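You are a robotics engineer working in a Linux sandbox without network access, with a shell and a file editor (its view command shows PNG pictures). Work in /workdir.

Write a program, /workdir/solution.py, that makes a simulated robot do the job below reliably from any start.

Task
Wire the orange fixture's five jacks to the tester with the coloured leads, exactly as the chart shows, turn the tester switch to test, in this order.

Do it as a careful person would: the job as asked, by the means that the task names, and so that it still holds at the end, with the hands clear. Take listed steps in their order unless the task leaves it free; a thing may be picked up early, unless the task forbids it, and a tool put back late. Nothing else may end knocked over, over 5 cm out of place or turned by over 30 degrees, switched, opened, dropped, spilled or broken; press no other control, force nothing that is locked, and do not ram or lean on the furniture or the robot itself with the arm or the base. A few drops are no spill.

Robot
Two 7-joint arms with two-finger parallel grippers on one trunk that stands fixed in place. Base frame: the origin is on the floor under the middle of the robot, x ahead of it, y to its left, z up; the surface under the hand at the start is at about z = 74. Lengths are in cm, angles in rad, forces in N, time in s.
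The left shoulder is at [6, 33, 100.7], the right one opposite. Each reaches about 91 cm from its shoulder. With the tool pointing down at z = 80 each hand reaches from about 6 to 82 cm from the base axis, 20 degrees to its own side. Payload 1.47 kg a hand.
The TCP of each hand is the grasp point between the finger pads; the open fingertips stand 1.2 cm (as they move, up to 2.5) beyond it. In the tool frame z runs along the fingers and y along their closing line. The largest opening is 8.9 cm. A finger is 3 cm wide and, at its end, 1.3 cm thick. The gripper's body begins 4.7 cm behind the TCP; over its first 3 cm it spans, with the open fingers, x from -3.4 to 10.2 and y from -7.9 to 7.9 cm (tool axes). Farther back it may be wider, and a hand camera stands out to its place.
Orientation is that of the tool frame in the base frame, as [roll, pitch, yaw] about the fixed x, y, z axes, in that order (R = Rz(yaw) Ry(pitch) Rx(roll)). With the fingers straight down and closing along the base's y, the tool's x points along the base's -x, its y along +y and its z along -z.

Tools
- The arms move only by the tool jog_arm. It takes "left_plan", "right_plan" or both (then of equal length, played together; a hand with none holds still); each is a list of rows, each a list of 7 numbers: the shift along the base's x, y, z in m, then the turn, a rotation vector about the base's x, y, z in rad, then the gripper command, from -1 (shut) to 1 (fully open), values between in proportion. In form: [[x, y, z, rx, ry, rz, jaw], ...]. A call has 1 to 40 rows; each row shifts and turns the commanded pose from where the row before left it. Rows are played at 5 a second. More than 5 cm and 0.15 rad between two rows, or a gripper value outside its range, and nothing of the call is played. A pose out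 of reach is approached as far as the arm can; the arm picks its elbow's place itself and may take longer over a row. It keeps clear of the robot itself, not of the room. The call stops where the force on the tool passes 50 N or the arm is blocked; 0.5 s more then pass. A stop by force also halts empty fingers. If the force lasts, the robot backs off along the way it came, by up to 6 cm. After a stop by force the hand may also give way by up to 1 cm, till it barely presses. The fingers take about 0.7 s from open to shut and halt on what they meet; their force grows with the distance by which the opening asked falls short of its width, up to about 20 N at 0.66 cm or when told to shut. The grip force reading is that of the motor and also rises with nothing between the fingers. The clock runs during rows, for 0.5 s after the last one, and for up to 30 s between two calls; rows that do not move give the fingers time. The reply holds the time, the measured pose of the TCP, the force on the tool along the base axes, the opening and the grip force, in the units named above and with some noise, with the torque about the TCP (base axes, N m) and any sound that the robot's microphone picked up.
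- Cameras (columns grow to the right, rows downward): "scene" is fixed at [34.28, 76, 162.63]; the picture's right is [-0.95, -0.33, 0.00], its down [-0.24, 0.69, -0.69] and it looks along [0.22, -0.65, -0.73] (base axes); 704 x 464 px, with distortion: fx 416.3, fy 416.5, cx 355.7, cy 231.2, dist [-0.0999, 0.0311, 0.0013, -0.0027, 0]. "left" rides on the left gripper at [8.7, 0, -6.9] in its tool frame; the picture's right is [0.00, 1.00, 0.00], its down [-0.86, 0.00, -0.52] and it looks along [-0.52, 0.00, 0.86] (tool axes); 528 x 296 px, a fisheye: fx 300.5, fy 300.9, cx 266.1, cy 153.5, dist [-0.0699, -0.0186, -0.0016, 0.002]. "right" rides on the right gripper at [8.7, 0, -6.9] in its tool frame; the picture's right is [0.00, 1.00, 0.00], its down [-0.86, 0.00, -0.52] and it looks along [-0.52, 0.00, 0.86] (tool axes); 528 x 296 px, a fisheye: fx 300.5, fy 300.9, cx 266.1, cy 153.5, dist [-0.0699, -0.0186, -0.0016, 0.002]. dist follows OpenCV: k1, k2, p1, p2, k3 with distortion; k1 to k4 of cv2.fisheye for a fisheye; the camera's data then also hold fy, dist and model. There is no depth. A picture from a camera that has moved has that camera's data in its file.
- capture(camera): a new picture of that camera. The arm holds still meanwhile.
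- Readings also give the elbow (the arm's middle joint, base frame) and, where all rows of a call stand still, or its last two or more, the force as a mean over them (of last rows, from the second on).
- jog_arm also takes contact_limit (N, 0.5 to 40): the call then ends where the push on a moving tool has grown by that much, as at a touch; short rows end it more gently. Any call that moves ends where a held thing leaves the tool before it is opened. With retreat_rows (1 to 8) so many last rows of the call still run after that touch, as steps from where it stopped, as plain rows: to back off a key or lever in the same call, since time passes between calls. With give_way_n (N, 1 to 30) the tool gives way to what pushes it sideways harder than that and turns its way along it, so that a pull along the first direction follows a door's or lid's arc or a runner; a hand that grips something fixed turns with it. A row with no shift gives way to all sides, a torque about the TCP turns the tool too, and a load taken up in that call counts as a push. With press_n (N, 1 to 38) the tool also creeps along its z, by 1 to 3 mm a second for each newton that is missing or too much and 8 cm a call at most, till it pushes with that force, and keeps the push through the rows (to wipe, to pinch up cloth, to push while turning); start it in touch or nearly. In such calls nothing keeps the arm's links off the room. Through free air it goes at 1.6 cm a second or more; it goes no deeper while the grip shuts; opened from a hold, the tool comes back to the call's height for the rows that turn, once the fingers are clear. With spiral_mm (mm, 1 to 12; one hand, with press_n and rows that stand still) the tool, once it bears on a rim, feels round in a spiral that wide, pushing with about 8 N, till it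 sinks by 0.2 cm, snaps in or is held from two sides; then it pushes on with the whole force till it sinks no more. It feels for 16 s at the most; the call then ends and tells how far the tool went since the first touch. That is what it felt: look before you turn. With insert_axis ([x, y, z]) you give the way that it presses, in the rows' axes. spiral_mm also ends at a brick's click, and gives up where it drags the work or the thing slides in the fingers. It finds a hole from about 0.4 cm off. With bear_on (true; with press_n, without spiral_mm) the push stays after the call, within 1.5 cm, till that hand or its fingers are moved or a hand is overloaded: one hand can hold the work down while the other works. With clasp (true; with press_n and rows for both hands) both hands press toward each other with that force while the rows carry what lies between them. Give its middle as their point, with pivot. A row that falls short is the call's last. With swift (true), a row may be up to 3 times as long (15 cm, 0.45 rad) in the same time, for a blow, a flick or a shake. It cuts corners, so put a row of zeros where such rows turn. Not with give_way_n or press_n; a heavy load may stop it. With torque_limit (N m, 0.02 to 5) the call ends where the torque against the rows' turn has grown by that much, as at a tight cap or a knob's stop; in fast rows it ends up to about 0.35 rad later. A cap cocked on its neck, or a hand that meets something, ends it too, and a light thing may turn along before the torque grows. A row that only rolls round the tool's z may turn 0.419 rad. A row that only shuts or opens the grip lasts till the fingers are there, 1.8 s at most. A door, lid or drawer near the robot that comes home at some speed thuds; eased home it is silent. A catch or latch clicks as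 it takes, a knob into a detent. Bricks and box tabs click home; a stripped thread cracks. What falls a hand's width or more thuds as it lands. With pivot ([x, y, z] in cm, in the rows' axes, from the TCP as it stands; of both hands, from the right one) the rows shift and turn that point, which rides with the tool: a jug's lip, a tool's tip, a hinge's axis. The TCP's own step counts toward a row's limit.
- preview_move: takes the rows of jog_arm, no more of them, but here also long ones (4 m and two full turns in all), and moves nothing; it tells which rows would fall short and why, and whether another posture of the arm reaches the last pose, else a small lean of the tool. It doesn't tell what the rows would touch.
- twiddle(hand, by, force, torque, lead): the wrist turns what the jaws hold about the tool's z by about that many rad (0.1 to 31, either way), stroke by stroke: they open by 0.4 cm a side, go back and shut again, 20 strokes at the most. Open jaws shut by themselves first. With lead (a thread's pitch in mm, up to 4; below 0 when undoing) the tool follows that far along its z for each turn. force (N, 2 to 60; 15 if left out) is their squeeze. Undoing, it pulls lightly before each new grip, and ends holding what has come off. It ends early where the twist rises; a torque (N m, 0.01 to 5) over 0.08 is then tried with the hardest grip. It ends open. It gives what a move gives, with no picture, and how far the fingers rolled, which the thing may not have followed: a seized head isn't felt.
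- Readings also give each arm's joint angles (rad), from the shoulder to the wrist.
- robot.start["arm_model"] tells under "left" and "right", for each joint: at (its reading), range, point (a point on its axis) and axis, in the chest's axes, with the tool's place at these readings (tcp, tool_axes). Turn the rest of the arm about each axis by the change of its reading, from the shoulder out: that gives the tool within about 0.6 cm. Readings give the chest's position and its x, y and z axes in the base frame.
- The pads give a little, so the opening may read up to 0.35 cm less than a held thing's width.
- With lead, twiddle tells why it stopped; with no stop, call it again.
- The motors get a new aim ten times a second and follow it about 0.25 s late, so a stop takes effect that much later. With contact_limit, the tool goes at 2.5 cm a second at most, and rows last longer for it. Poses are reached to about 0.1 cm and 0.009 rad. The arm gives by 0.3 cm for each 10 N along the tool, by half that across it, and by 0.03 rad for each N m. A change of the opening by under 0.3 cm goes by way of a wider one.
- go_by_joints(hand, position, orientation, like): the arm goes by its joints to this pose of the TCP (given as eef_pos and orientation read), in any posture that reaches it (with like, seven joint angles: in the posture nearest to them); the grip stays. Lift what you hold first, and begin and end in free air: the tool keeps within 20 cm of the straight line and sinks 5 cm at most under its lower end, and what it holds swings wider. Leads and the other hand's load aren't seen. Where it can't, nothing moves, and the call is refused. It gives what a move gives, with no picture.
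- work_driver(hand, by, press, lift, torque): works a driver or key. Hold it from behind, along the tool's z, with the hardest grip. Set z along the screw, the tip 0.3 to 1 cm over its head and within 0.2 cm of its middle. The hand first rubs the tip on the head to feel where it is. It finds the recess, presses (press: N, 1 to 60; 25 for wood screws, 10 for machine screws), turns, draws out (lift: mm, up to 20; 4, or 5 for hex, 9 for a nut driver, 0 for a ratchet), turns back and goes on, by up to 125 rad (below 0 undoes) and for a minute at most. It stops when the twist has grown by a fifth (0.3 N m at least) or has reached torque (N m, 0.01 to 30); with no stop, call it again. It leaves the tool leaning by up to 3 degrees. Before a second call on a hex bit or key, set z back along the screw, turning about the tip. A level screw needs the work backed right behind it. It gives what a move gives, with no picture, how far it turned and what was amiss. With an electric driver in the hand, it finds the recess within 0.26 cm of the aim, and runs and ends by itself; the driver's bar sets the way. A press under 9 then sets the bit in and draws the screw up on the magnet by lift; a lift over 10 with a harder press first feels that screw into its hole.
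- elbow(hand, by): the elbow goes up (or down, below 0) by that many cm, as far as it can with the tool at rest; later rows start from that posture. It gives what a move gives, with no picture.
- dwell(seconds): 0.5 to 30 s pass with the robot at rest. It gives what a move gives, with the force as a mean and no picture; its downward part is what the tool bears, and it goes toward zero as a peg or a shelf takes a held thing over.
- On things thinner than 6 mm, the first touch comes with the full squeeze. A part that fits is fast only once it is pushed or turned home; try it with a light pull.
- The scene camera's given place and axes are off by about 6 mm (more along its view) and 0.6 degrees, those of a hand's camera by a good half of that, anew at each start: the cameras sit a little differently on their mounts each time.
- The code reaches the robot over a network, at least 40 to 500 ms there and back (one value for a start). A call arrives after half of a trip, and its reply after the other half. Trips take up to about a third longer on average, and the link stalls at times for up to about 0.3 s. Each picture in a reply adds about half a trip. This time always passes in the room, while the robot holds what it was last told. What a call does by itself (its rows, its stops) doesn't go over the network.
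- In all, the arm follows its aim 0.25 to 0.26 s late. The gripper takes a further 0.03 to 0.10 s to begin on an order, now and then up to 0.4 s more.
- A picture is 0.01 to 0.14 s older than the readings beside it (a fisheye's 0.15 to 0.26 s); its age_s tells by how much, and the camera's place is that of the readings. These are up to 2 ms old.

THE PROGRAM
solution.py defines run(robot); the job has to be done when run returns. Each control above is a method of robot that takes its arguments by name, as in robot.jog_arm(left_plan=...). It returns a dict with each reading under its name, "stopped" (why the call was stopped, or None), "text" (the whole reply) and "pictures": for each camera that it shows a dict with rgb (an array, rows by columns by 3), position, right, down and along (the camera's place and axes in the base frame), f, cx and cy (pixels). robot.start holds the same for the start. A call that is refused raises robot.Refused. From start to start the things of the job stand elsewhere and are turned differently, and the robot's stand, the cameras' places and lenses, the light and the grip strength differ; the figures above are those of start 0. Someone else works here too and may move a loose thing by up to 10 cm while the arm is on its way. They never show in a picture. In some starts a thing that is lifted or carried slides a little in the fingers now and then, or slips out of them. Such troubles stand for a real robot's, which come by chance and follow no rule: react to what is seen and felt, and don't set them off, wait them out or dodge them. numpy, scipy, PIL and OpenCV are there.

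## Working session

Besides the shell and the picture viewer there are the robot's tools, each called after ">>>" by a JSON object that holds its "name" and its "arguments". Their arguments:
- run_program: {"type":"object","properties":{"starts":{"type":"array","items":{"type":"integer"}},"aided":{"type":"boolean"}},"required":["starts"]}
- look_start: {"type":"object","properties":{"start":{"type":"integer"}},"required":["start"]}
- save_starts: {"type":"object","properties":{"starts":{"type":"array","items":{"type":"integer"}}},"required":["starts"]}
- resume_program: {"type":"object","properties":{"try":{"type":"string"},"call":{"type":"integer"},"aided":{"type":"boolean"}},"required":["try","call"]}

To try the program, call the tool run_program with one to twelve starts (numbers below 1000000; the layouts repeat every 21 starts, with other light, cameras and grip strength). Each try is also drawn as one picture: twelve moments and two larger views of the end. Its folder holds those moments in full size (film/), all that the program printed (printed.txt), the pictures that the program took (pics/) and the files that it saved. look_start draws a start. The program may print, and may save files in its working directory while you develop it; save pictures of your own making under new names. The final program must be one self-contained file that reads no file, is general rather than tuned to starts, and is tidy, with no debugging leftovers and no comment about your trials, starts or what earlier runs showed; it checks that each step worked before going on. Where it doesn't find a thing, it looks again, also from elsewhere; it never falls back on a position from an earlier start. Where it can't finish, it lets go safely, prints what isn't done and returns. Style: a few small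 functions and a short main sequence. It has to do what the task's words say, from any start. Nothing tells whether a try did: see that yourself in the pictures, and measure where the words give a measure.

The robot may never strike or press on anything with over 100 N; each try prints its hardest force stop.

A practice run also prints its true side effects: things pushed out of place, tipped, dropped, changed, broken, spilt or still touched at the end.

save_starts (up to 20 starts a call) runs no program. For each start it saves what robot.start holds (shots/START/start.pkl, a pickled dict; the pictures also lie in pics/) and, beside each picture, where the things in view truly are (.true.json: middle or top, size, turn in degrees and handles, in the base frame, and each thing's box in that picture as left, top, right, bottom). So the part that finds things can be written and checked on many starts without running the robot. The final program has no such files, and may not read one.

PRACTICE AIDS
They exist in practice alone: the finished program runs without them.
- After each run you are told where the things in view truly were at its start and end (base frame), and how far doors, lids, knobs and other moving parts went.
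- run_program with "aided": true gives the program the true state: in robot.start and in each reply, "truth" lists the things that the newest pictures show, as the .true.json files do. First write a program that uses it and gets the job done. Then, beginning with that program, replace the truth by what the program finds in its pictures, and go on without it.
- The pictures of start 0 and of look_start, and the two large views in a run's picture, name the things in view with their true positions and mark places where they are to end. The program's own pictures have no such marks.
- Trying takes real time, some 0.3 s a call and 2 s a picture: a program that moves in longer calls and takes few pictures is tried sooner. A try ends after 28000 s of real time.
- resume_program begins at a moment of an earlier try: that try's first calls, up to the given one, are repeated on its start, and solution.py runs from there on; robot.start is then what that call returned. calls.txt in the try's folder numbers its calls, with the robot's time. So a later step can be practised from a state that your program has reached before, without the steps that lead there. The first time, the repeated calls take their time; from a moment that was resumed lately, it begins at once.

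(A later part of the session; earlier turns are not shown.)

```bash
cd /workdir && cat src/a_head.py src/b_view.py src/c_jacks.py src/d_chart.py
```

```text
"""Wire the fixture to the tester as the chart shows, then turn the tester's switch to TEST.

Lengths are in cm and angles in degrees. A hand's attitude is a yaw (the bearing of its camera
side) and a tilt (how far the fingers lean from straight down toward that side).
"""
from collections import Counter
from contextlib import suppress

import cv2
import numpy as np
from scipy.optimize import least_squares, linear_sum_assignment
from scipy.spatial.transform import Rotation

AHEAD, LEFT, UP = np.eye(3)
BENCH = 74.0
CAMERA = np.array([8.68, 0.0, -6.95])   # the hand camera, in the tool frame
HEEL = np.array([-1.5, 0.0, 2.52])      # the fingertips' edge away from the camera
TIPS = np.array([0.0, 0.0, 2.52])       # the middle of the fingertips
FULL_OPENING = 8.88
RADIUS, BARREL, PIN = 0.6, 2.8, 1.4     # a plug's radius, and the lengths of its barrel and pin
# Boxes, as their lowest and highest corners: round the middle jack (back, left, up), and in the tool frame
FIXTURE_SHAPE = [((-4.2, -12.5, -6), (5.2, 12.5, -2.4)), ((-1, -12.2, -6), (1, 12.2, 0))]
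TESTER_SHAPE = [((0, -11.8, -6), (12, 11.8, 4.7))]
HAND_SHAPE = [((-1.5, -2.3, 1.3), (1.5, 2.3, 2.52)), ((-1.5, -2.7, -1), (1.5, 2.7, 1.3)), ((-2, -5.2, -4.7), (2, 5.2, -1)),
              ((-3.6, -5.3, -9), (10.2, 5.3, -4.7))]
LETTERS = "ABCDE"
COLOURS = ("red", "yellow", "green", "blue", "white")
HUES = {"red": (-4, 12), "orange": (21, 14), "yellow": (52, 18), "green": (125, 28), "blue": (223, 13)}


class Trouble(Exception):
    """A step did not work."""


def bearing(angle):
    return np.array([np.cos(np.radians(angle)), np.sin(np.radians(angle)), 0.0])


def angle_of(vector):
    return np.degrees(np.arctan2(vector[1], vector[0]))


def wrap(angle, around=0.0):
    return around + (angle - around + 180) % 360 - 180


def attitude(yaw, tilt):
    return Rotation.from_euler("xyz", [180, -tilt, yaw], degrees=True).as_matrix()


# ---------------------------------------------------------------- cameras and arms

class View:
    """A hand camera's picture, placed with the correction found for the camera's mount."""

    def __init__(self, picture, mount=np.zeros(6)):
        self.picture = picture
        given = np.array([picture["right"], picture["down"], picture["along"]], float)
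        self.position = np.array(picture["position"], float) + mount[:3] @ given
        self.axes = Rotation.from_rotvec(mount[3:]).as_matrix().T @ given

    def project(self, points):
        p = self.picture
        x, y, z = np.moveaxis((points - self.position) @ self.axes.T, -1, 0)
        radius = np.maximum(np.hypot(x, y), 1e-9)
        theta = np.minimum(np.arctan2(radius, z), 1.4)
        scale = theta * np.polyval([*p["dist"][::-1], 1.0], theta ** 2) / radius
        return np.stack([p["cx"] + p["f"] * x * scale, p["cy"] + p["fy"] * y * scale], -1)

    def sample(self, points):
        """The colours seen at a grid of points; black outside the picture."""
        pixels = self.project(points).astype(np.float32)
        rgb = np.asarray(self.picture["rgb"], np.float32)
        return cv2.remap(rgb, pixels[..., 0], pixels[..., 1], cv2.INTER_LINEAR)


def grid(centre, first, second, half_first, half_second, step):
    """Points on a plane: rows go along the first direction, columns along the second."""
    a, b = (np.arange(-round(h / step), round(h / step) + 1) * step for h in (half_first, half_second))
    return centre + a[:, None, None] * first + b[None, :, None] * second


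class Hand:
    """One arm with its gripper and camera. Its yaw counts whole turns, as the wrist does."""

    def __init__(self, robot, name, yaw):
        self.robot, self.name, self.yaw = robot, name, yaw
        self.opening = FULL_OPENING
        self.mount = np.zeros(6)
        self.offset = np.zeros(3)   # from the arm's readings to the place that its camera reports
        self.stray = np.zeros(3)    # by how much the hand stands off the place that it was sent to
        self.note(robot.start)

    def note(self, reply):
        self.reply = reply
        roll, pitch, yaw = self.reading("orientation")
        self.turn = Rotation.from_euler("xyz", [roll, pitch, yaw]).as_matrix()
        self.yaw, self.tilt = wrap(np.degrees(yaw), self.yaw), -np.degrees(pitch)
        return reply

    def reading(self, what):
        return np.array(self.reply[f"{self.name}_{what}"])

    def where(self, point=np.zeros(3)):
        """Where a point of the tool frame is now."""
        return self.reading("eef_pos") + self.offset + self.turn @ point

    def jog(self, steps, **options):
        jaw = float(np.clip(2 * self.opening / FULL_OPENING - 1, -1, 1))
        rows = [[float(v) for v in step] + [jaw] for step in steps]
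        reply = self.note(self.robot.jog_arm(**{f"{self.name}_plan": rows}, **options))
        if reply["stopped"]:
            self.stray = np.zeros(3)
        return reply

    def move(self, goal, yaw=None, tilt=None, point=np.zeros(3), pace=3.5, **options):
        """Take a point of the tool straight to the goal, or with a limit as far as the way is free."""
        start, angles = self.where(point) - self.stray, np.array([self.yaw, self.tilt])
        change = np.array([self.yaw if yaw is None else yaw, self.tilt if tilt is None else tilt]) - angles
        way = np.linalg.norm(goal - start) + np.radians(np.hypot(*change)) * np.linalg.norm(point)
        count = int(np.ceil(max(way / pace, np.hypot(*change) / 7, 1)))
        steps, place, turn = [], start - self.turn @ point, self.turn
        for part in np.arange(1, count + 1) / count:
            next_turn = attitude(*(angles + part * change))
            next_place = start + part * (goal - start) - next_turn @ point
            steps.append([*(next_place - place) / 100, *Rotation.from_matrix(next_turn @ turn.T).as_rotvec()])
            place, turn = next_place, next_turn
        for first in range(0, count, 20):
            stopped = self.jog(steps[first:first + 20], **options)["stopped"]
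            if stopped and not {"contact_limit", "torque_limit"} & set(options):
                raise Trouble(f"the {self.name} hand was {stopped.split(';')[0]}")
            if stopped:
                return False
        miss = self.where(point) - goal
        self.stray = 0.6 * miss * (np.linalg.norm(miss) < 0.7)
        return True

    def settle(self, goal, yaw, tilt, point, **options):
        """Move slowly to the goal, and aim anew till the hand is close to it or touches something."""
        for _ in range(4):
            if not self.move(goal, yaw, tilt, point, pace=0.5, **options) or np.abs(self.where(point) - goal).max() < 0.13:
                break

    def take_posture(self, like):
        """Bring the arm's joints near to these angles, and the hand back to where it is."""
        try:
            self.note(self.robot.go_by_joints(hand=self.name, position=self.reading("eef_pos").tolist(),
                                              orientation=self.reading("orientation").tolist(), like=like))
        except self.robot.Refused:
            pass

    def grip(self, opening):
        self.opening = opening
        self.jog([[0] * 6] * 2)

    def rise(self, height):
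        """Take the fingertips straight up to this height over the bench."""
        tips = self.where(TIPS)
        if tips[2] < BENCH + height - 0.5:
            self.move(np.array([*tips[:2], BENCH + height]), point=TIPS)

    def look(self):
        self.note(self.robot.dwell(seconds=0.5))
        picture = self.robot.capture(camera=self.name)["pictures"][self.name]
        self.offset += 0.5 * (np.array(picture["position"]) - self.where(CAMERA))
        return View(picture, self.mount)

    def look_from(self, place, yaw, tilt):
        """Take the camera to this place and look, with the fingers open to be out of the way."""
        self.rise(13)
        self.opening = FULL_OPENING
        self.move(place, yaw, tilt, CAMERA)
        return self.look()


# ---------------------------------------------------------------- finding the jacks

def blur(image, sigma):
    return cv2.GaussianBlur(np.asarray(image, np.float32), (0, 0), sigma)


def shifted(image, offset):
    """The image as seen from so many rows and columns farther on."""
    return cv2.warpAffine(image, np.float32([[1, 0, -offset[1]], [0, 1, -offset[0]]]), image.shape[1::-1])


def tinted(rgb, colour, saturation=0.35):
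    """Where the picture has this hue."""
    hue, strength, value = cv2.split(cv2.cvtColor(np.float32(rgb), cv2.COLOR_RGB2HSV))
    middle, spread = HUES[colour]
    return (np.abs(wrap(hue - middle)) < spread) & (strength > saturation) & (value > 60)


def peak(scores):
    return np.unravel_index(np.argmax(scores), scores.shape)


class Row:
    """Five jacks, counted from the robot's left. They face up (fixture) or toward the robot (tester)."""

    def __init__(self, upright, middle, yaw, pitch=4.2):
        self.upright, self.middle, self.yaw, self.pitch = upright, np.array(middle), yaw, pitch
        self.back, self.left = bearing(yaw), bearing(yaw + 90)
        self.inward = -UP if upright else self.back
        self.jacks = self.middle + np.outer(2 - np.arange(5), self.left) * pitch

    def near(self, offset):
        """The place so far back, left and up from the middle jack."""
        return self.middle + np.array(offset) @ [self.back, self.left, UP]

    def covers(self, points, margin=0.0):
        """Which points lie in the fixture or the tester, or within the margin of it."""
        local = (points - self.middle) @ np.array([self.back, self.left, UP]).T
        return np.any([np.all((local > np.array(low) - margin) & (local < np.array(high) + margin), -1)
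                       for low, high in (FIXTURE_SHAPE if self.upright else TESTER_SHAPE)], 0)


def find_row(view, upright):
    """Five dark spots with five labels beside them, on orange or not; None if there are none."""
    step = 0.2
    below = np.array([*view.position[:2], BENCH + 3.5])
    points = grid(below + 26 * AHEAD, AHEAD, LEFT, 24, 40, step)
    rgb = view.sample(points)
    orange, shades = blur(tinted(rgb, "orange", 0.3), 1.5 / step), np.log(rgb.max(-1) + 15)
    spots = blur(shades, 1.1 / step) - blur(shades, 0.45 / step)
    best, row = 0.35, None
    for yaw in range(-40, 41, 2):
        back, pitch = bearing(yaw) / step, bearing(yaw + 90) * 4.2 / step
        rows = (np.min([shifted(spots, k * pitch) for k in range(-2, 3)], 0)
                - np.max([shifted(spots, (k + 0.5) * pitch) for k in range(-2, 2)], 0))
        labels = np.max([shifted(rows, (-d if upright else d) * back) for d in np.arange(2, 4.5, 0.25)], 0)
        rim = np.mean([shifted(orange, k * pitch + 3.5 * back) for k in range(-2, 3)], 0)
        scores = (rows + 0.5 * np.minimum(rows, labels)) * ((rim > 0.15) == upright)
        if scores.max() > best:
            best, row = scores.max(), Row(upright, points[peak(scores)] + (1.5 * bearing(yaw) + 0.8 * UP if upright else 0.3 * UP), yaw)
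    return row


def spot_jacks(view, row, reach):
    """Where the view shows each empty jack, and how well it matches (0 to 1)."""
    step = 0.025
    half, radius = (0.4, 0.22) if row.upright else (1.1, 0.87)
    across = np.cross(row.inward, row.left)
    pattern = blur(np.linalg.norm(grid(0, across, row.left, half, half, step), axis=-1) > radius, 0.08 / step)
    scores = [cv2.matchTemplate(view.sample(grid(jack, across, row.left, half + reach, half + reach, step)).min(-1),
                                pattern, cv2.TM_CCOEFF_NORMED) for jack in row.jacks]
    offsets = grid(0, across, row.left, reach, reach, step)
    common = offsets[peak(blur(np.sum(np.maximum(scores, 0) ** 3, 0), 0.12 / step))]
    near = np.linalg.norm(offsets - common, axis=-1) < 0.35
    return row.jacks + [offsets[peak(s * near)] for s in scores], np.array([np.max(s * near) for s in scores])


def fit_row(pictures, row):
    """The row and the camera's mount that agree best with all pictures; None if too few agree."""
    def unpack(x):
        return Row(row.upright, x[6:9], x[9], x[10]), [View(picture, x[:6]) for picture in pictures]

    def misses(x):
        fitted, views = unpack(x)
        pixels = np.array([view.project(fitted.jacks) for view in views])
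        return np.r_[(pixels - seen)[good].ravel() / 0.3, x[:3] / 0.3, x[3:6] / 0.006, (x[10] - 4.2) / 0.1]

    x = np.r_[np.zeros(6), row.middle, row.yaw, row.pitch]
    for reach in (1.8, 1.0, 0.4):
        fitted, views = unpack(x)
        spots = [spot_jacks(view, fitted, reach) for view in views]
        seen = np.array([view.project(places) for view, (places, _) in zip(views, spots)])
        good = np.array([matches > 0.7 for _, matches in spots])
        x = least_squares(misses, x, loss="cauchy" if reach < 1.5 else "soft_l1").x
    fitted, views = unpack(x)
    good &= np.linalg.norm([view.project(fitted.jacks) for view in views] - seen, axis=-1) < 1.0
    return (fitted, x[:6]) if np.sum(good.sum(1) >= 3) >= 4 else None


# ---------------------------------------------------------------- reading the chart

def patches(mask, least):
    """The (column, row) pixels of each connected patch, the largest first."""
    count, labels, stats, _ = cv2.connectedComponentsWithStats(np.uint8(mask))
    large = sorted((k for k in range(1, count) if stats[k, 4] >= least), key=lambda k: -stats[k, 4])
    return [np.float32(np.argwhere(labels == k)[:, ::-1]) for k in large]


def stripe_ends(rgb, colour):
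    """The left and right end of the chart's stripe of this colour, if it is seen."""
    for pixels in patches(cv2.morphologyEx(np.uint8(tinted(rgb, colour)), cv2.MORPH_OPEN, np.ones((5, 5))), 500):
        middle = pixels.mean(0)
        axis = np.linalg.svd(pixels - middle, full_matrices=False)[2][0]
        axis *= np.sign(axis[0])
        along = (pixels - middle) @ axis
        if np.ptp(along) ** 2 > 7 * len(pixels) and axis[0] > 0.8:
            return middle + np.outer(np.percentile(along, [0.5, 99.5]), axis)
    return None


def letter_scores(grey):
    """How well the dark mark in a box matches each of the tester's letters."""
    def trimmed(ink):
        x, y, width, height = cv2.boundingRect(patches(ink > 0.5, 0)[0])
        return blur(cv2.resize(np.float32(ink[y:y + height, x:x + width]), (24, 32)), 1.5).ravel()

    paper, black = np.percentile(grey, [70, 2])
    if black > 0.75 * paper:
        return np.zeros(len(LETTERS))
    mark = trimmed(np.clip((paper - grey) / (paper - black), 0, 1))
    fonts = [cv2.putText(np.zeros((120, 120), np.uint8), letter, (20, 100), cv2.FONT_HERSHEY_SIMPLEX, 3.5, 1, 13)
             for letter in LETTERS]
    return np.array([np.corrcoef(mark, trimmed(font))[0, 1] for font in fonts])


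def read_chart(view, fixture):
    """For each lead's colour, its jack on the fixture and on the tester; None if that isn't clear."""
    rise = np.cos(0.4) * UP + np.sin(0.4) * fixture.back
    rgb = view.sample(grid(fixture.middle + 14 * fixture.back + 9 * UP, -rise, -fixture.left, 20, 34, 0.1))
    ends = {colour: stripe_ends(rgb, colour) for colour in COLOURS if colour != "white"}
    if any(pair is None for pair in ends.values()):
        return None
    starts = np.array([left for left, _ in ends.values()])
    length = np.median([right - left for left, right in ends.values()], 0)
    boxes = [p.mean(0) for p in patches(cv2.erode(np.uint8(tinted(rgb, "orange")), np.ones((3, 3))), 400)]
    boxes = sorted((b for b in boxes if np.linalg.norm(starts - 0.15 * length - b, axis=1).min()
                    < 0.3 * np.linalg.norm(length)), key=lambda b: b[1])
    if len(boxes) != 5:
        return None
    lines = {colour: int(np.argmin(np.linalg.norm(left - 0.15 * length - boxes, axis=1)))
             for colour, (left, _) in ends.items()}
    if len(set(lines.values())) != 4:
        return None
    layout = np.float32([(x, 40 * line + 26) for line in lines.values() for x in (0, 170)])
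    to_picture, _ = cv2.findHomography(layout, np.float32(list(ends.values())).reshape(-1, 2), cv2.RANSAC, 4)
    if to_picture is None:
        return None
    sheet = cv2.warpPerspective(rgb.mean(-1), to_picture, (230, 200), flags=cv2.INTER_LINEAR | cv2.WARP_INVERSE_MAP)
    scores = np.array([letter_scores(sheet[40 * line + 4:40 * line + 36, 177:215]) for line in range(5)])
    letters = linear_sum_assignment(-scores)[1]
    if np.sum((scores.argmax(1) == letters) & (scores.max(1) > 0.75)) < 4:
        return None
    lines["white"] = (set(range(5)) - set(lines.values())).pop()
    return {colour: (line, int(letters[line])) for colour, line in lines.items()}
```

```bash
cd /workdir && cat src/e_plugs.py
```

```text
# ---------------------------------------------------------------- finding the plugs

def disc(size):
    return cv2.getStructuringElement(cv2.MORPH_ELLIPSE, (size, size))


def lead_mask(rgb, colour):
    """Where a picture with 0.1 cm pixels shows a lead of this colour."""
    if colour == "white":
        strength = blur(rgb.min(-1), 0.7)
        ground = np.maximum(cv2.morphologyEx(strength, cv2.MORPH_OPEN, disc(21)), cv2.medianBlur(np.uint8(strength), 61))
        likely = (strength > 0.7 * rgb.max(-1)) & (strength > 1.2 * ground + 20)
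    else:
        likely = tinted(rgb, colour, 0.4 if colour == "blue" else 0.28)
        strength, ground = blur(np.ptp(rgb, axis=-1) * likely, 0.7), 0
    return np.uint8(likely & (2 * strength > ground + cv2.dilate(strength, disc(7))))


class Plug:
    """A loose plug: the middle of its barrel, the bearing of its pin, and the survey that shows it."""

    def __init__(self, colour, middle, heading, survey):
        self.colour, self.middle, self.heading, self.survey = colour, middle, heading, survey

    def along(self, distance, height):
        """The place on its line so far toward the pin, at this height over the bench."""
        return self.middle + distance * bearing(self.heading) + (height - RADIUS) * UP

    def spot(self, distance):
        """The place and heading of its lead so far toward the pin, following the cable; None if hidden."""
        if distance > -4:
            return self.along(distance, RADIUS), self.heading
        ways = self.survey.points[self.survey.leads[self.colour] > 0] - self.middle
        ways = ways[(np.abs(np.linalg.norm(ways, axis=1) + distance) < 1.5) & (ways @ bearing(self.heading) < 0)]
        if len(ways) < 60:
            return None
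        _, spread, axes = np.linalg.svd(ways - ways.mean(0), full_matrices=False)
        heading = angle_of(-axes[0] * np.sign(axes[0] @ ways.mean(0)))
        return (self.middle + ways.mean(0), heading) if spread[1] < 0.3 * spread[0] else None


class Survey:
    """What a view shows of the bench round a place: the leads, their barrels, and all that takes up room."""

    def __init__(self, view, rows, centre, half_depth, half_width):
        self.view = view
        self.points = grid(np.array([*centre[:2], BENCH + RADIUS]), AHEAD, LEFT, half_depth, half_width, 0.1)
        self.rgb = view.sample(self.points)
        self.leads = {colour: lead_mask(self.rgb, colour) for colour in COLOURS}
        sight = (view.position - self.points) / (view.position[2] - BENCH)
        built = np.any([row.covers(self.points + h * sight) for row in rows for h in (0, 1.2, 3, 7.5)], 0)
        self.leads["white"][built] = 0
        self.thick = np.zeros(built.shape, np.uint8)
        self.plugs = [plug for colour in COLOURS for plug in self.find_plugs(colour)]
        for plug in self.plugs:
            ends = [np.int32((plug.along(d, 0) - self.points[0, 0])[1::-1] / 0.1 + 0.5) for d in (-2.2, 2.6)]
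            cv2.line(self.thick, *map(tuple, np.array(ends).tolist()), 1, 5)
        ground = np.float32(cv2.medianBlur(np.uint8(self.rgb), 61))
        odd = np.abs(blur(self.rgb, 0.8) - ground).max(-1) > 15 + 0.35 * ground.mean(-1)
        self.taken = np.any([odd, self.thick, *self.leads.values()], 0) & ~built
        self.built = built

    def cable(self, colour):
        """The places on the open bench that the lead of this colour covers."""
        mask = self.leads[colour] & ~self.built
        places = self.points[(mask > 0) & (cv2.blur(np.float32(mask), (21, 21)) > 0.08)]
        if len(places) == 0:
            raise Trouble(f"the {colour} lead is not to be seen")
        return places

    def others(self, colour):
        return np.uint8(np.any([self.leads[c] for c in COLOURS if c != colour], 0))

    def at(self, image, places):
        """The values of one of the survey's images at these places."""
        cells = np.rint((places - self.points[0, 0])[..., :2] / 0.1).astype(int)
        cells = np.clip(cells, 0, np.array(image.shape[:2]) - 1)
        return image[cells[..., 0], cells[..., 1]]

    def strip(self, image, place, heading, start, end, half_width):
        """An image's values on a strip that runs along a heading, from and to so far beyond a place."""
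        along, across = bearing(heading), bearing(heading + 90)
        return self.at(image, grid(place + (start + end) / 2 * along, along, across, (end - start) / 2, half_width, 0.1))

    def under_fingers(self, image, place, heading, opening, start=-1.7, end=1.7):
        """How much of a mask lies under two fingers that stand on both sides of a place (cm2)."""
        sides = [place + side * (opening / 2 + 0.7) * bearing(heading + 90) for side in (-1, 1)]
        return sum(self.strip(image, side, heading, start, end, 0.7).sum() for side in sides) / 100

    def between_fingers(self, colour, place, heading, opening):
        """How much of the other leads' cables they would catch there (cm2)."""
        return self.strip(self.others(colour) > self.thick, place, heading, -1.5, 1.5, opening / 2).sum() / 100

    def find_plugs(self, colour):
        """The barrels of this colour that have a black boot and a thin cable behind them."""
        lead, value, found = self.leads[colour], self.rgb.max(-1), []
        others = cv2.dilate(self.others(colour), disc(5))
        glints = disc(3 if colour == "white" else 7)
        whole = cv2.morphologyEx(lead, cv2.MORPH_CLOSE, glints) | cv2.morphologyEx(lead, cv2.MORPH_CLOSE, disc(13)) & others
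        barrels = cv2.morphologyEx(whole, cv2.MORPH_OPEN, disc(7))
        self.thick |= barrels
        for pixels in patches(barrels, 170):
            sides = cv2.minAreaRect(pixels)[1]
            if not (20 < max(sides) < 36 and 8.5 < min(sides) < 18):
                continue
            axis = np.linalg.svd(pixels - pixels.mean(0), full_matrices=False)[2][0]
            middle, end = self.points[0, 0] + 0.1 * np.array([*pixels.mean(0)[::-1], 0]), -max(sides) / 20 - 0.25
            for heading in (angle_of(axis[::-1]), angle_of(-axis[::-1])):
                shade, covered = (self.strip(image, middle, heading, end - 0.5, end, 0.2).mean() for image in (value, others))
                cable, wide = (self.strip(mask, middle, heading, end - 3, end - 1, 0.8).any(1).mean() for mask in (lead, barrels))
                dark = shade < 0.55 * self.strip(value, middle, heading, -1, 1, 0.3).mean()
                if cable - wide > (0.3 if dark else 0.6) and (dark or covered > 0.3):
                    found.append(Plug(colour, middle, heading, self))
        return found


def plug_gap(view, jack, outward, colour):
    """How far the plug of this colour stands out from being home in the jack; None if it isn't seen there."""
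    across = np.cross(outward, view.position - jack)
    across /= np.linalg.norm(across)
    step, first = 0.05, 1.0
    strip = grid(jack + 0.38 * np.cross(across, outward) + (first + 2) * outward, outward, across, 2, 0.2, step)
    rgb = view.sample(strip).mean(1, keepdims=True)
    value = rgb.max(-1)[:, 0]
    coloured = (rgb.min(-1) > 0.7 * rgb.max(-1) if colour == "white" else tinted(rgb, colour, 0.25))[:, 0]
    drop, edge = max((value[k - 5:k].mean() - value[k + 1:k + 6].mean(), k) for k in range(26, 70))
    barrel = slice(edge - 24, edge - 4)
    if coloured[barrel].mean() > 0.7 and value[edge + 4:edge + 11].mean() < 0.55 * np.median(value[barrel]):
        return first + step * edge - BARREL
    return None
```

```bash
cd /workdir && cat src/f_handle.py
```

```text
# ---------------------------------------------------------------- handling the plugs

NARROW = 2.0    # the opening with which the fingers go down round a plug
# Ways to pinch a lead from above: the place along it, the fingertips' height, their opening, and a penalty
PINCHES = [(0, 0.35, 1.9, 0), (-1.6, 0.35, 1.9, 0.8), (1.6, 0.35, 1.9, 1.0), (3.15, 0.15, 1.1, 2.0),
           (-3.15, 0.15, 1.4, 1.4), (-4.5, 0.1, 1.2, 2.2), (-6, 0.1, 1.2, 2.8), (-7.5, 0.1, 1.2, 3.4), (-9, 0.1, 1.2, 4.0)]
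HAND_POINTS = np.concatenate([np.stack(np.meshgrid(*np.linspace(low, high, 7).T), -1).reshape(-1, 3)
                              for low, high in HAND_SHAPE])


class Station:
    """A hand with the row of jacks that it serves, and the way it holds a plug for them."""

    def __init__(self, hand, row, rows, jacks):
        self.hand, self.row, self.rows = hand, row, rows
        self.name = "fixture" if row.upright else "tester"
        self.side = 1 if row.upright else -1                                # its plugs lie to the left or right
        self.tilt, self.setback = (45, 0.85) if row.upright else (15, 1.9)  # of the heel, behind the barrel's middle
        self.plugging = (row.yaw + 142, self.tilt - 90) if row.upright else (row.yaw, self.tilt)
        self.outward = row.yaw + 90 * self.side                             # the heading of a well laid plug
        # The jack nearest to the other row comes first, so that no cable hangs over the next one.
        self.jacks = {colour: jacks[colour] for colour in sorted(jacks, key=lambda c: -self.side * jacks[c])}
        self.gaps = dict.fromkeys(self.jacks)                               # None while a jack is empty
        self.shifts, self.presses = Counter(), Counter()

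    def yaw_for(self, heading):
        return wrap(heading, -30 * self.side)

    def strikes(self, place, yaw, tilt, point=HEEL):
        """Whether the narrowly opened hand would meet the fixture or the tester."""
        points = place + (HAND_POINTS - point) @ attitude(yaw, tilt).T
        return any(row.covers(points, 0.15).any() for row in self.rows)

    def walled_in(self, plug, shift=0.0):
        return self.strikes(plug.along(-self.setback, 0.08) - shift * self.row.back, plug.heading, self.tilt)

    def crowding(self, plug):
        """How much lies where the tilted fingers would come down beside the plug, or between them (cm2)."""
        survey, slope, heel = plug.survey, np.tan(np.radians(self.tilt)), plug.along(-self.setback, 0)
        under = sum(survey.under_fingers(image, heel, plug.heading, NARROW, -height * slope - 0.2, min(height / slope, 3))
                    for image, height in ((survey.taken, 0.5), (survey.thick, 1.3)))
        return under + survey.between_fingers(plug.colour, plug.along(0.5 - self.setback, 0), plug.heading, NARROW)

    def loose_plug(self, survey, colour):
        """The plug of this colour that lies on the station's side of the bench, if the survey shows it."""
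        between = np.mean([row.middle[1] for row in self.rows])
        plugs = [p for p in survey.plugs if p.colour == colour and self.side * (p.middle[1] - between) > -3]
        return min(plugs, key=lambda p: np.linalg.norm(p.middle - self.row.near((-14, 10 * self.side, 0))), default=None)

    def survey(self, place, yaw, half_depth=18, half_width=22):
        return Survey(self.hand.look_from(place, yaw, 31), self.rows, place, half_depth, half_width)


def take(hand, plug, place, yaw, tilt, point, opening, highest):
    """Come down round the plug and shut the fingers on it."""
    hand.opening = opening
    hand.move(place + 9 * UP, yaw, tilt, point)
    if hand.move(place + 2.2 * UP, yaw, tilt, point, contact_limit=5):
        hand.settle(place, yaw, tilt, point, contact_limit=5)
    if hand.where(point)[2] > BENCH + highest or np.hypot(*(hand.where(point) - place)[:2]) > 0.5:
        raise Trouble(f"the fingers did not get down beside the {plug.colour} plug")
    hand.grip(0)
    if not (1.05 if opening > 1.5 else 0.2) < hand.reading("width") < 1.36:
        hand.grip(NARROW)
        raise Trouble(f"the {plug.colour} plug did not come between the fingers")


def lay_down(hand, place, yaw, tilt, point):
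    """Carry the held lead to this place, or as far as it has slack, and let go of it on the bench."""
    if not hand.move(place + 4 * UP, yaw, tilt, point, contact_limit=4):
        place, yaw, tilt = np.array([*hand.where(point)[:2], place[2]]), None, None
    hand.move(place + 0.15 * UP, yaw, tilt, point, pace=0.5, contact_limit=3)
    hand.grip(NARROW)
    hand.rise(5)


def release(hand):
    """Set down what the fingers may still hold, and raise them."""
    if hand.opening == 0 and hand.reading("width") > 0.2:
        hand.move(np.array([*hand.where(TIPS)[:2], BENCH + 1]), point=TIPS, contact_limit=3)
        hand.grip(NARROW)
    hand.rise(13)


def let_go(hand):
    """Open the fingers on a seated plug and draw them off it."""
    hand.grip(2.6)
    hand.move(hand.where() - 6 * hand.turn[:, 2])


def push_home(hand, inward, short):
    """Push the held plug, which may be so far short of home, till it goes no farther."""
    return hand.jog([[*(0.0006 * inward), 0, 0, 0]] * int((np.clip(short, 0, PIN) + 0.9) / 0.06), contact_limit=15)


def insert(hand, jack, inward, tip):
    """Feel for the hole with the held plug's tip and push it in; tells whether it snapped home."""
    if hand.reading("width") < 1 or np.linalg.norm(np.cross(hand.where(tip) - jack, inward)) > 0.6:
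        return False
    replies = [hand.jog([[0] * 6] * 5, press_n=13, spiral_mm=5, insert_axis=inward.tolist())]
    depth = (hand.where(tip) - jack) @ inward
    if depth > 0.2:
        replies.append(push_home(hand, inward, PIN - depth))
    return any("snap" in str(reply.get("heard")) for reply in replies)


def plug_in(station, plug):
    """Pick the plug up, carry it to its jack and put it in; if that fails, lay it back."""
    hand, row = station.hand, station.row
    jack, (yaw, tilt) = row.jacks[station.jacks[plug.colour]], station.plugging
    lying = plug.along(-station.setback, 0.08), station.yaw_for(plug.heading), station.tilt, HEEL
    take(hand, plug, *lying, NARROW, 0.3)
    tip = (plug.along(BARREL / 2 + PIN, RADIUS) - hand.where()) @ hand.turn * [1, 0, 1]
    hand.move(hand.where(tip) + 2.5 * UP, point=tip)
    hand.move(hand.where(tip) + 7 * UP - 3 * bearing(plug.heading), point=tip)
    hand.move(jack - 4 * row.inward + (0 if row.upright else 4) * UP, yaw, tilt, tip, pace=2.5)
    hand.move(jack - 2 * row.inward, yaw, tilt, tip, contact_limit=8)
    hand.settle(jack - 0.45 * row.inward, yaw, tilt, tip, contact_limit=5)
    if insert(hand, jack, row.inward, tip):
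        station.gaps[plug.colour] = 0.0
        return let_go(hand)
    hand.move(hand.where(tip) - 5 * row.inward, point=tip)
    if hand.reading("width") < 0.2:
        raise Trouble(f"the {plug.colour} plug slipped out of the fingers")
    hand.rise(10)
    lay_down(hand, *lying)
    raise Trouble(f"the {plug.colour} plug did not snap into its jack")


def press_again(station, colour):
    """Take hold of a plug that stands out of its jack, and push it home."""
    hand, row = station.hand, station.row
    jack, (yaw, tilt) = row.jacks[station.jacks[colour]], station.plugging
    axis = attitude(0, station.tilt).T @ AHEAD
    tip = HEEL + (station.setback + BARREL / 2 + PIN) * axis + attitude(0, station.tilt).T @ UP * (RADIUS - 0.08)
    place = jack + (PIN - station.gaps[colour]) * row.inward
    station.presses[colour] += 1
    hand.opening = 2.4
    hand.move(place - 9 * attitude(yaw, tilt)[:, 2], yaw, tilt, tip)
    hand.settle(place, yaw, tilt, tip, contact_limit=5)
    hand.grip(0)
    if hand.reading("width") > 1:
        push_home(hand, row.inward, station.gaps[colour])
    let_go(hand)


def free_place(station, plug):
    """The nearest place before the row with room for the plug and the fingers, not much farther out."""
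    survey = station.survey(station.row.near((-19, 7 * station.side, 33)), station.row.yaw)
    load = cv2.blur(np.float32(survey.taken), (71, 59))
    places = grid(station.row.near((-14.5, 6 * station.side, 0)), AHEAD, LEFT, 7, 10, 0.5).reshape(-1, 3)
    places[:, 2] = plug.middle[2]
    ways = places - plug.middle
    costs = 300 * survey.at(load, places) + np.linalg.norm(ways, axis=1) + np.maximum(station.side * ways[:, 1], 0)
    return places[np.argmin(costs)]


def pinches(station, plug, kinds=PINCHES):
    """The ways to pinch a plug or its cable from above and turn it outward, each with its cost."""
    survey, turn = plug.survey, wrap(station.outward - plug.heading)
    for offset, height, opening, penalty in kinds:
        if not plug.spot(offset):
            continue
        place, heading = plug.spot(offset)
        thin, thick = (survey.under_fingers(image, place, heading, opening) for image in (survey.taken, survey.thick))
        thin += 2 * survey.between_fingers(plug.colour, place, heading, opening)
        place = place + (height - RADIUS) * UP
        yaws = [yaw for yaw in (station.yaw_for(heading), station.yaw_for(heading + 180))
                if np.isclose(station.yaw_for(yaw + turn), yaw + turn) and not station.strikes(place, yaw, 0, TIPS)]
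        if yaws and thick < 0.4 and (offset > -4 or thin < 0.8):
            yield penalty + 8 * thick + (1 if height > 0.3 else 2) * thin, plug, place, yaws[0], opening


def carry_clear(station, plug, place, yaw, opening):
    """Pinch the lead at this place and lay it down so that its plug points outward where there is room."""
    turn = wrap(station.outward - plug.heading)
    goal = free_place(station, plug) + Rotation.from_euler("z", turn, degrees=True).apply(place - plug.middle)
    take(station.hand, plug, place, yaw, 0, TIPS, opening, 0.62)
    station.hand.rise(4.5)
    lay_down(station.hand, goal, yaw + turn, 0, TIPS)


def shift(station, plug):
    """Move a crowded plug, or else one that lies against it."""
    tried = station.shifts[plug.colour] % 4
    station.shifts[plug.colour] += 1
    loose = [station.loose_plug(plug.survey, colour) for colour, gap in station.gaps.items() if gap is None]
    group = [plug] + [p for p in loose if p and p.colour != plug.colour and np.linalg.norm(p.middle - plug.middle) < 5]
    ways = sorted((way for p in group for way in pinches(station, p)), key=lambda way: way[0] + 1.5 * (way[1] is not plug))
    if tried < min(len(ways), 3):
        carry_clear(station, *ways[tried][1:])
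    else:
        hook(station, min(group, key=lambda p: p.middle @ station.row.back))


def fetch(station, colour):
    """Draw a lead whose plug isn't seen into the open, by the outermost part of it that is."""
    survey = station.survey(station.row.near((-13, 0, 28)), station.row.yaw, 16, 26)
    lead = survey.cable(colour)
    end = lead[np.argmax(station.side * lead[:, 1] + 0.3 * lead @ station.row.back)]
    plug = Plug(colour, end, angle_of(end - lead[np.linalg.norm(lead - end, axis=1) < 5].mean(0)), survey)
    ways = sorted(pinches(station, plug, PINCHES[-4:]), key=lambda way: way[0])
    station.shifts[colour] += 1
    if ways and station.shifts[colour] % 3:
        carry_clear(station, *ways[0][1:])
    else:
        hook(station, plug, 3)


def hook(station, plug, extra=0):
    """Set the shut fingers down behind a lead, as near to its plug as they can, and draw it toward the robot."""
    hand, row, tilt = station.hand, station.row, 30
    survey = station.survey(row.near((-13, 0, 28)), row.yaw, 16, 26)
    lead, mask = survey.cable(plug.colour), survey.leads[plug.colour] & ~survey.built
    heels = np.unique(np.round(np.concatenate([lead + d * row.back for d in (0.5, 1.2)]) / 0.25), axis=0) * 0.25
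    heels[:, 2] = BENCH
    heels = [h for h in heels if not survey.strip(mask, h, row.yaw, -0.25, 1.5, 1.4).any()]
    heels.sort(key=lambda h: abs(np.linalg.norm(h - plug.middle) - 1.5 * extra)
               + 10 * survey.strip(survey.taken, h, row.yaw, -0.2, 1, 1.4).mean())
    heel = next((h for h in heels if not station.strikes(h, row.yaw, tilt)), None)
    if heel is None:
        raise Trouble(f"there is no room behind the {plug.colour} lead")
    need = extra or next((d for d in np.arange(0, 6, 0.25) if not station.walled_in(plug, d)), 6)
    way = -min(1.2 + need + 0.5 * max(np.linalg.norm(heel - plug.middle) - 2, 0), 12) * row.back
    hand.opening = 0
    hand.move(heel + 11 * UP - 3 * row.back, row.yaw, tilt, HEEL)
    hand.move(heel + 2 * UP, row.yaw, tilt, HEEL, contact_limit=5)
    hand.move(heel - 0.3 * UP, row.yaw, tilt, HEEL, pace=0.3, contact_limit=2)
    start = hand.where(HEEL)
    free = hand.move(start + way, row.yaw, tilt, HEEL, pace=0.4, press_n=3, insert_axis=[0, 0, -1], contact_limit=7)
    hand.move((hand.where(HEEL) + 0.4 * row.back if free else start) + 2 * UP, point=HEEL, contact_limit=7)
```

```bash
cd /workdir && cat src/g_switch.py src/h_main.py; cat dev.py; cat tr.sh seg.sh sum.sh ed.py
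```

```text
# ---------------------------------------------------------------- the switch

TEST = -45      # the pointer's bearing at TEST, from the tester's back


def find_pointer(view, tester):
    """The middle of the knob on the tester's top and the bearing of its white mark; None if not seen."""
    step, radius = 0.05, 1.5
    points = grid(tester.near((5.6, 0, 5.8)), tester.back, tester.left, 5, 9, step)
    shades = blur(np.log(view.sample(points).mean(-1) + 10), 1.0)
    rises = [np.clip(shifted(shades, (radius + 0.15) * bearing(a) / step) - shifted(shades, (radius - 0.15) * bearing(a) / step), 0, 0.4)
             for a in range(0, 360, 10)]
    rim = blur(np.mean(rises, 0), 1.5)[35:-35, 35:-35]
    middle = points[35:-35, 35:-35][peak(rim)]
    lines = [view.sample(grid(middle + 1.2 * UP + bearing(a), bearing(a), bearing(a + 90), 0.4, 0.3, 0.1)).mean((0, 2))
             for a in range(-180, 180)]
    marks = [line[3] - max(line[0], line[6]) for line in lines]
    return (middle, np.argmax(marks) - 180.0) if rim.max() > 0.2 and max(marks) > 30 else None


def look_at_switch(hand, tester):
    for offset in ((5.2, 0, 24), (3, 3, 26), (3, -3, 22)):
        place = tester.near(offset)
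        for _ in range(2):
            found = find_pointer(hand.look_from(place, tester.yaw, 31), tester)
            if not found:
                break
            if np.hypot(*(found[0] - place)[:2]) < 1:
                return found
            place[:2] = found[0][:2]
    raise Trouble("the switch is not to be seen")


def turn_switch(hand, tester):
    """Grip the knob's bar and turn it till the picture shows its pointer at TEST."""
    for _ in range(4):
        middle, pointer = look_at_switch(hand, tester)
        if abs(wrap(pointer - tester.yaw - TEST)) < 10:
            return
        hand.opening = 3.0
        hand.move(middle + 7 * UP, pointer, 20, TIPS)
        hand.move(middle + 2.5 * UP, pointer, 20, TIPS, contact_limit=4)
        hand.move(middle + 0.7 * UP, pointer, 20, TIPS, pace=0.4, contact_limit=3)
        hand.grip(0)
        if 0.7 < hand.reading("width") < 1.6:
            hand.move(hand.where(TIPS), tester.yaw + TEST - 2, 20, TIPS, torque_limit=0.6)
        hand.grip(3.0)
        hand.rise(17)
    raise Trouble("the switch is not at TEST")


# ---------------------------------------------------------------- the job

# Places for the camera (back, left, up from the middle jack), each with the hand's yaw and tilt
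MEASURING_VIEWS = {
    True: [((-15, 0, 20), -180, -10), ((-6, -7, 27), -90, 15), ((-1, 0, 20), 0, 20), ((-6, -2, 27), 90, 35), ((-8, 5, 15), 150, 0)],
    False: [((-17, 0, 14), 180, -20), ((-12, 8, 20), 140, 0), ((-14, 0, 23), 90, 30), ((-13, 0, 23), -90, 30), ((-12, -6, 20), -90, 10)]}
CHECKING_VIEWS = {
    True: [((-17, 9, 22), 150, -10), ((-20, -3, 22), 150, -10), ((-12, 18, 22), 120, -10)],
    False: [((-12, 0, 22), 0, 45), ((-12, -9, 22), 0, 45), ((-12, 9, 22), 0, 45)]}
POSTURE = [1.3, 0.45, -0.9, 1.6, -0.1, 1.6, 2.1]    # joint angles over the plugs that leave the shoulder room to turn
SEATED = {True: 0.22, False: 0.12}                  # the largest gap with which a plug counts as home


def park(hand):
    hand.rise(14)
    hand.move(np.array([40, 36 if hand.name == "left" else -36, BENCH + 29]), tilt=10)


def sight_row(hand, upright):
    side = 1 if upright else -1
    for x, y in ((36, 4 + 18 * side), (42, 4 + 30 * side), (42, 4 + 8 * side), (30, 4 + 22 * side)):
        row = find_row(hand.look_from(np.array([x, y, BENCH + 38]), -180 * side, -10), upright)
        if row:
            return row
    raise Trouble(f"the {'fixture' if upright else 'tester'} is not to be seen")


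def measure_row(hand, row):
    """Look at the row from all sides, to place both its jacks and the hand's camera."""
    pictures = []
    for higher in (0, 3, -1.5):
        pictures += [hand.look_from(row.near(offset) + higher * UP, row.yaw + yaw, tilt).picture
                     for offset, yaw, tilt in MEASURING_VIEWS[row.upright]]
        fit = fit_row(pictures, row)
        if fit:
            row, hand.mount = fit
            return row
    raise Trouble("the jacks are not clearly seen")


def look_at_chart(hand, fixture):
    for offset, tilt in (((-26, 0, 34), -38), ((-20, 0, 28), -38), ((-26, 10, 36), -34), ((-26, -10, 36), -34), ((-32, 0, 40), -38)):
        chart = read_chart(hand.look_from(fixture.near(offset), fixture.yaw - 180, tilt), fixture)
        if chart:
            return chart
    raise Trouble("the chart cannot be read")


def check_jacks(station):
    """Look which plugs are in the row's jacks and how deep; gives the colours that are not home."""
    row, unseen, empty = station.row, set(station.jacks), set()
    for offset, yaw, tilt in CHECKING_VIEWS[row.upright]:
        view = station.hand.look_from(row.near(offset), row.yaw + yaw, tilt)
        matches = spot_jacks(view, row, 0.2)[1]
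        empty |= {colour for colour in unseen if matches[station.jacks[colour]] > 0.7}
        for colour in list(unseen):
            gap = plug_gap(view, row.jacks[station.jacks[colour]], -row.inward, colour)
            if gap is not None and not (colour in empty and station.gaps[colour] is None):
                station.gaps[colour] = gap
                unseen.remove(colour)
        if all(station.gaps[colour] is None for colour in unseen):
            break
    station.gaps.update(dict.fromkeys(unseen & empty))
    return [colour for colour, gap in station.gaps.items() if gap is None or gap > SEATED[row.upright] + 0.1 * station.presses[colour]]


def find_plugs(station, colours):
    row, side, plugs = station.row, station.side, {}
    for offset, yaw in (((-14, 13 if row.upright else -6, 34), 90 * side), ((-15, 6 * side, 30), 0), ((-25, 10 * side, 30), 0)):
        survey = station.survey(row.near(offset), row.yaw + yaw)
        if yaw and station.hand.reading("joint angles")[0] > 1.7:
            station.hand.take_posture(POSTURE)
        plugs = {colour: plugs.get(colour) or station.loose_plug(survey, colour) for colour in colours}
        if all(plugs.values()):
            break
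    return plugs


def burying(station, plug, plugs):
    """How badly this plug's cable, once it hangs from the tester, may cover the other plugs."""
    row, jack = station.row, station.row.jacks[station.jacks[plug.colour]]
    return sum(max(17 + (other.middle - jack) @ row.back, 0) for other in plugs
               if other is not plug and (other.middle - jack) @ row.left > -3.5)


def next_step(station, todo):
    """Plug in the next lead, or else make room for that."""
    untouched = len(todo) == len(COLOURS)
    plugs = find_plugs(station, todo[:1] if station.row.upright and not untouched else todo)
    for colour, plug in plugs.items():
        if plug and station.walled_in(plug):
            return hook(station, plug)
        if not plug and untouched and station.shifts[colour] < 2:
            return fetch(station, colour)
    seen = [plugs[colour] for colour in (todo[:1] if station.row.upright else todo) if plugs[colour]]
    if not seen:
        return fetch(station, todo[0])
    plug = min(seen, key=lambda plug: burying(station, plug, seen))
    yaw = station.outward + np.clip(wrap(plug.heading - station.outward), -60, 60)
    for aside in (0, -5 * station.row.back):
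        close = station.loose_plug(station.survey(plug.middle + aside + 25 * UP, yaw, 12, 12), plug.colour)
        if close:
            plug = close
            break
    if station.walled_in(plug):
        hook(station, plug)
    elif station.crowding(plug) > 0.25 or abs(wrap(plug.heading - station.outward)) > 110:
        shift(station, plug)
    elif close:
        plug_in(station, plug)
    else:
        raise Trouble(f"the {plug.colour} plug is no longer where it was")


def wire(station):
    """Bring all five plugs home in the station's row; tells whether there was anything to do."""
    for attempt in range(25):
        todo = check_jacks(station)
        if not todo:
            park(station.hand)
            return attempt > 0
        try:
            standing = [colour for colour in todo if station.gaps[colour] is not None]
            if standing:
                press_again(station, standing[0])
            else:
                next_step(station, todo)
        except Trouble as trouble:
            print(f"Trying again, as {trouble}.")
            release(station.hand)
    raise Trouble(f"these leads are not plugged into the {station.name}: {', '.join(todo)}")


def find_stations(left, right):
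    """Find the tester, the fixture and the chart; the right hand serves the tester, the left one the fixture."""
    tester = sight_row(right, False)
    park(right)
    fixture = sight_row(left, True)
    chart = look_at_chart(left, fixture)
    fixture = measure_row(left, fixture)
    park(left)
    tester = measure_row(right, tester)
    return [Station(hand, row, [fixture, tester], {colour: ends[end] for colour, ends in chart.items()})
            for hand, row, end in ((right, tester, 1), (left, fixture, 0))]


def wire_both(stations):
    """Wire the rows in turn, till one is found still whole after the work on the other."""
    for turn in range(6):
        if not wire(stations[turn % 2]) and turn > 0:
            return
    raise Trouble("the plugs do not stay in")


def run(robot):
    left, right = Hand(robot, "left", -180), Hand(robot, "right", 180)
    undone = "the wiring and the switch"
    try:
        stations = find_stations(left, right)
        wire_both(stations)
        undone = "the switch"
        turn_switch(right, stations[0].row)
        print("The leads are wired as the chart shows, and the switch is at TEST.")
    except (Trouble, robot.Refused) as trouble:
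        print(f"Not done: {undone}, as {trouble}.")
    for hand in (right, left):
        with suppress(Trouble, robot.Refused):
            release(hand)
            park(hand)


# ---- development only
import pickle, sys, functools
np.set_printoptions(precision=2, suppress=True, linewidth=170)
LOG=[]; CALLS=[0]; STACK=[]
DBG=open('dbg.txt','w',buffering=1)
def dbg(*a): print(*a,file=DBG)
_note=Hand.note
def note(s,r):
    _note(s,r); h=s.name; STACK[:]=[r]
    dbg('   .',h[0],r['time'],s.reading('eef_pos'),'y%.0f t%.0f'%(s.yaw,s.tilt),'F',s.reading('wrist_force'),'w',r[h+'_width'],'q',s.reading('joint angles'),(r['stopped'] or '')[:260])
    extra=[l for l in r['text'].split('\n') if any(k in l.lower() for k in ('heard','sound','thud','click','short','reach'))]
    if extra: dbg('   !',' | '.join(extra)[:200])
    return r
Hand.note=note
_look=Hand.look
def look(s):
    v=_look(s); f=sys._getframe(1); names=[]
    while f and len(names)<5: names.append(f.f_code.co_name); f=f.f_back
    tag=[n for n in names if n not in('look_from','survey','<listcomp>','wrapped','<genexpr>')][0]
    pic=dict(v.picture); pic['rgb']=np.asarray(pic['rgb'],np.uint8)
    LOG.append(dict(tag=tag,hand=s.name,picture=pic,mount=s.mount.copy(),pos=s.where(),turn=s.turn,time=s.reply['time'],truth=s.reply.get('truth')))
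    dbg('   #',len(LOG)-1,tag); return v
Hand.look=look
def brief(a):
    if isinstance(a,Plug): return '%s@%s,%d'%(a.colour,a.middle[:2].round(1).tolist(),a.heading)
    if isinstance(a,Station): return a.name
    if isinstance(a,Hand): return a.name
    if isinstance(a,Row): return 'row %s %.2f'%(a.middle,a.yaw)
    if isinstance(a,dict): return ' '.join(brief(v) if isinstance(v,Plug) else '%s:%s'%(k,brief(v)) for k,v in a.items())
    if isinstance(a,(float,np.floating)): return '%.2f'%a
    return str(a)
def traced(name):
    f=globals()[name]
    def wrapped(*a,**k):
        t=STACK[0]['time'] if STACK else 0
        if name in('hook','fetch','shift','plug_in','press_again','turn_switch'):
            p=[x for x in a if isinstance(x,Plug)]
            dbg(t,name.upper(),*map(brief,a),'crowd %.2f'%a[0].crowding(p[0]) if p else '')
            LOG.append(dict(tag='act',name=name,time=t,args=[brief(x) for x in a]))
        try: r=f(*a,**k)
        except Trouble as e: dbg(STACK[0]['time'],'TROUBLE',name,str(e)[:200]); raise
        if name=='check_jacks': dbg(t,name,a[0].name,brief(a[0].gaps))
        elif r is not None: dbg(t,name,'->',brief(r))
        if name=='measure_row': LOG.append(dict(tag='row',upright=r.upright,middle=r.middle,yaw=r.yaw,pitch=r.pitch))
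        return r
    globals()[name]=wrapped
_take=take
def take(hand,plug,place,yaw,tilt,*a):
    if tilt==0: dbg(STACK[0]['time'],'pinch',plug.colour,'at %.1f'%((place-plug.middle)@bearing(plug.heading)))
    _take(hand,plug,place,yaw,tilt,*a)
for n in ('hook','fetch','shift','plug_in','press_again','check_jacks','find_plugs','free_place','measure_row','read_chart','next_step','turn_switch','find_pointer'):
    if n in globals(): traced(n)
_run=run
def run(robot):
    try: _run(robot)
    finally: pickle.dump(LOG,open('log.pkl','wb'))
#!/bin/sh
grep -v '^   [.#]' runs/$1/dbg.txt | grep -v 'next_step ->\|check_jacks\|heard: snap\|read_chart\|TROUBLE next_step the' | cut -c1-${2:-150}
#!/bin/sh
# seg.sh run t0 t1 : the moves between two times
awk -v a=$2 -v b=$3 '/^   \./{t=$3} {if(t>=a&&t<=b)print}' runs/$1/dbg.txt | sed 's/ q \[[^]]*\]//; s/stopped in row/STOP/; s/([a-z]* hand): //; s/; the commanded.*//; s/the force on the tool changed by as much as was asked/contact/' | cut -c1-${4:-150}
#!/bin/sh
# sum.sh NNN : one line per try
for d in runs/$1_*; do echo "${d#runs/} $(grep -c ' PLUG_IN' $d/dbg.txt)P $(grep -c ' SHIFT' $d/dbg.txt)S $(grep -c ' HOOK' $d/dbg.txt)H $(grep -c ' FETCH' $d/dbg.txt)F $(grep -c ' PRESS_' $d/dbg.txt)R $(grep -c 'out of reach' $d/dbg.txt)reach $(grep 'heard' $d/dbg.txt | grep -v 'snap\|click' | sort | uniq -c | tr -s ' \n' ' ')"; done
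def sub(p,a,b):
    s=open(p).read(); assert a in s,(p,a); open(p,'w').write(s.replace(a,b))
def between(p,a,b,new):
    s=open(p).read(); i=s.index(a); j=s.index(b,i) if b else len(s); open(p,'w').write(s[:i]+new+s[j:])
A,B,C,D,E_,F,G,H=['src/'+n+'.py' for n in 'a_head b_view c_jacks d_chart e_plugs f_handle g_switch h_main'.split()]
```

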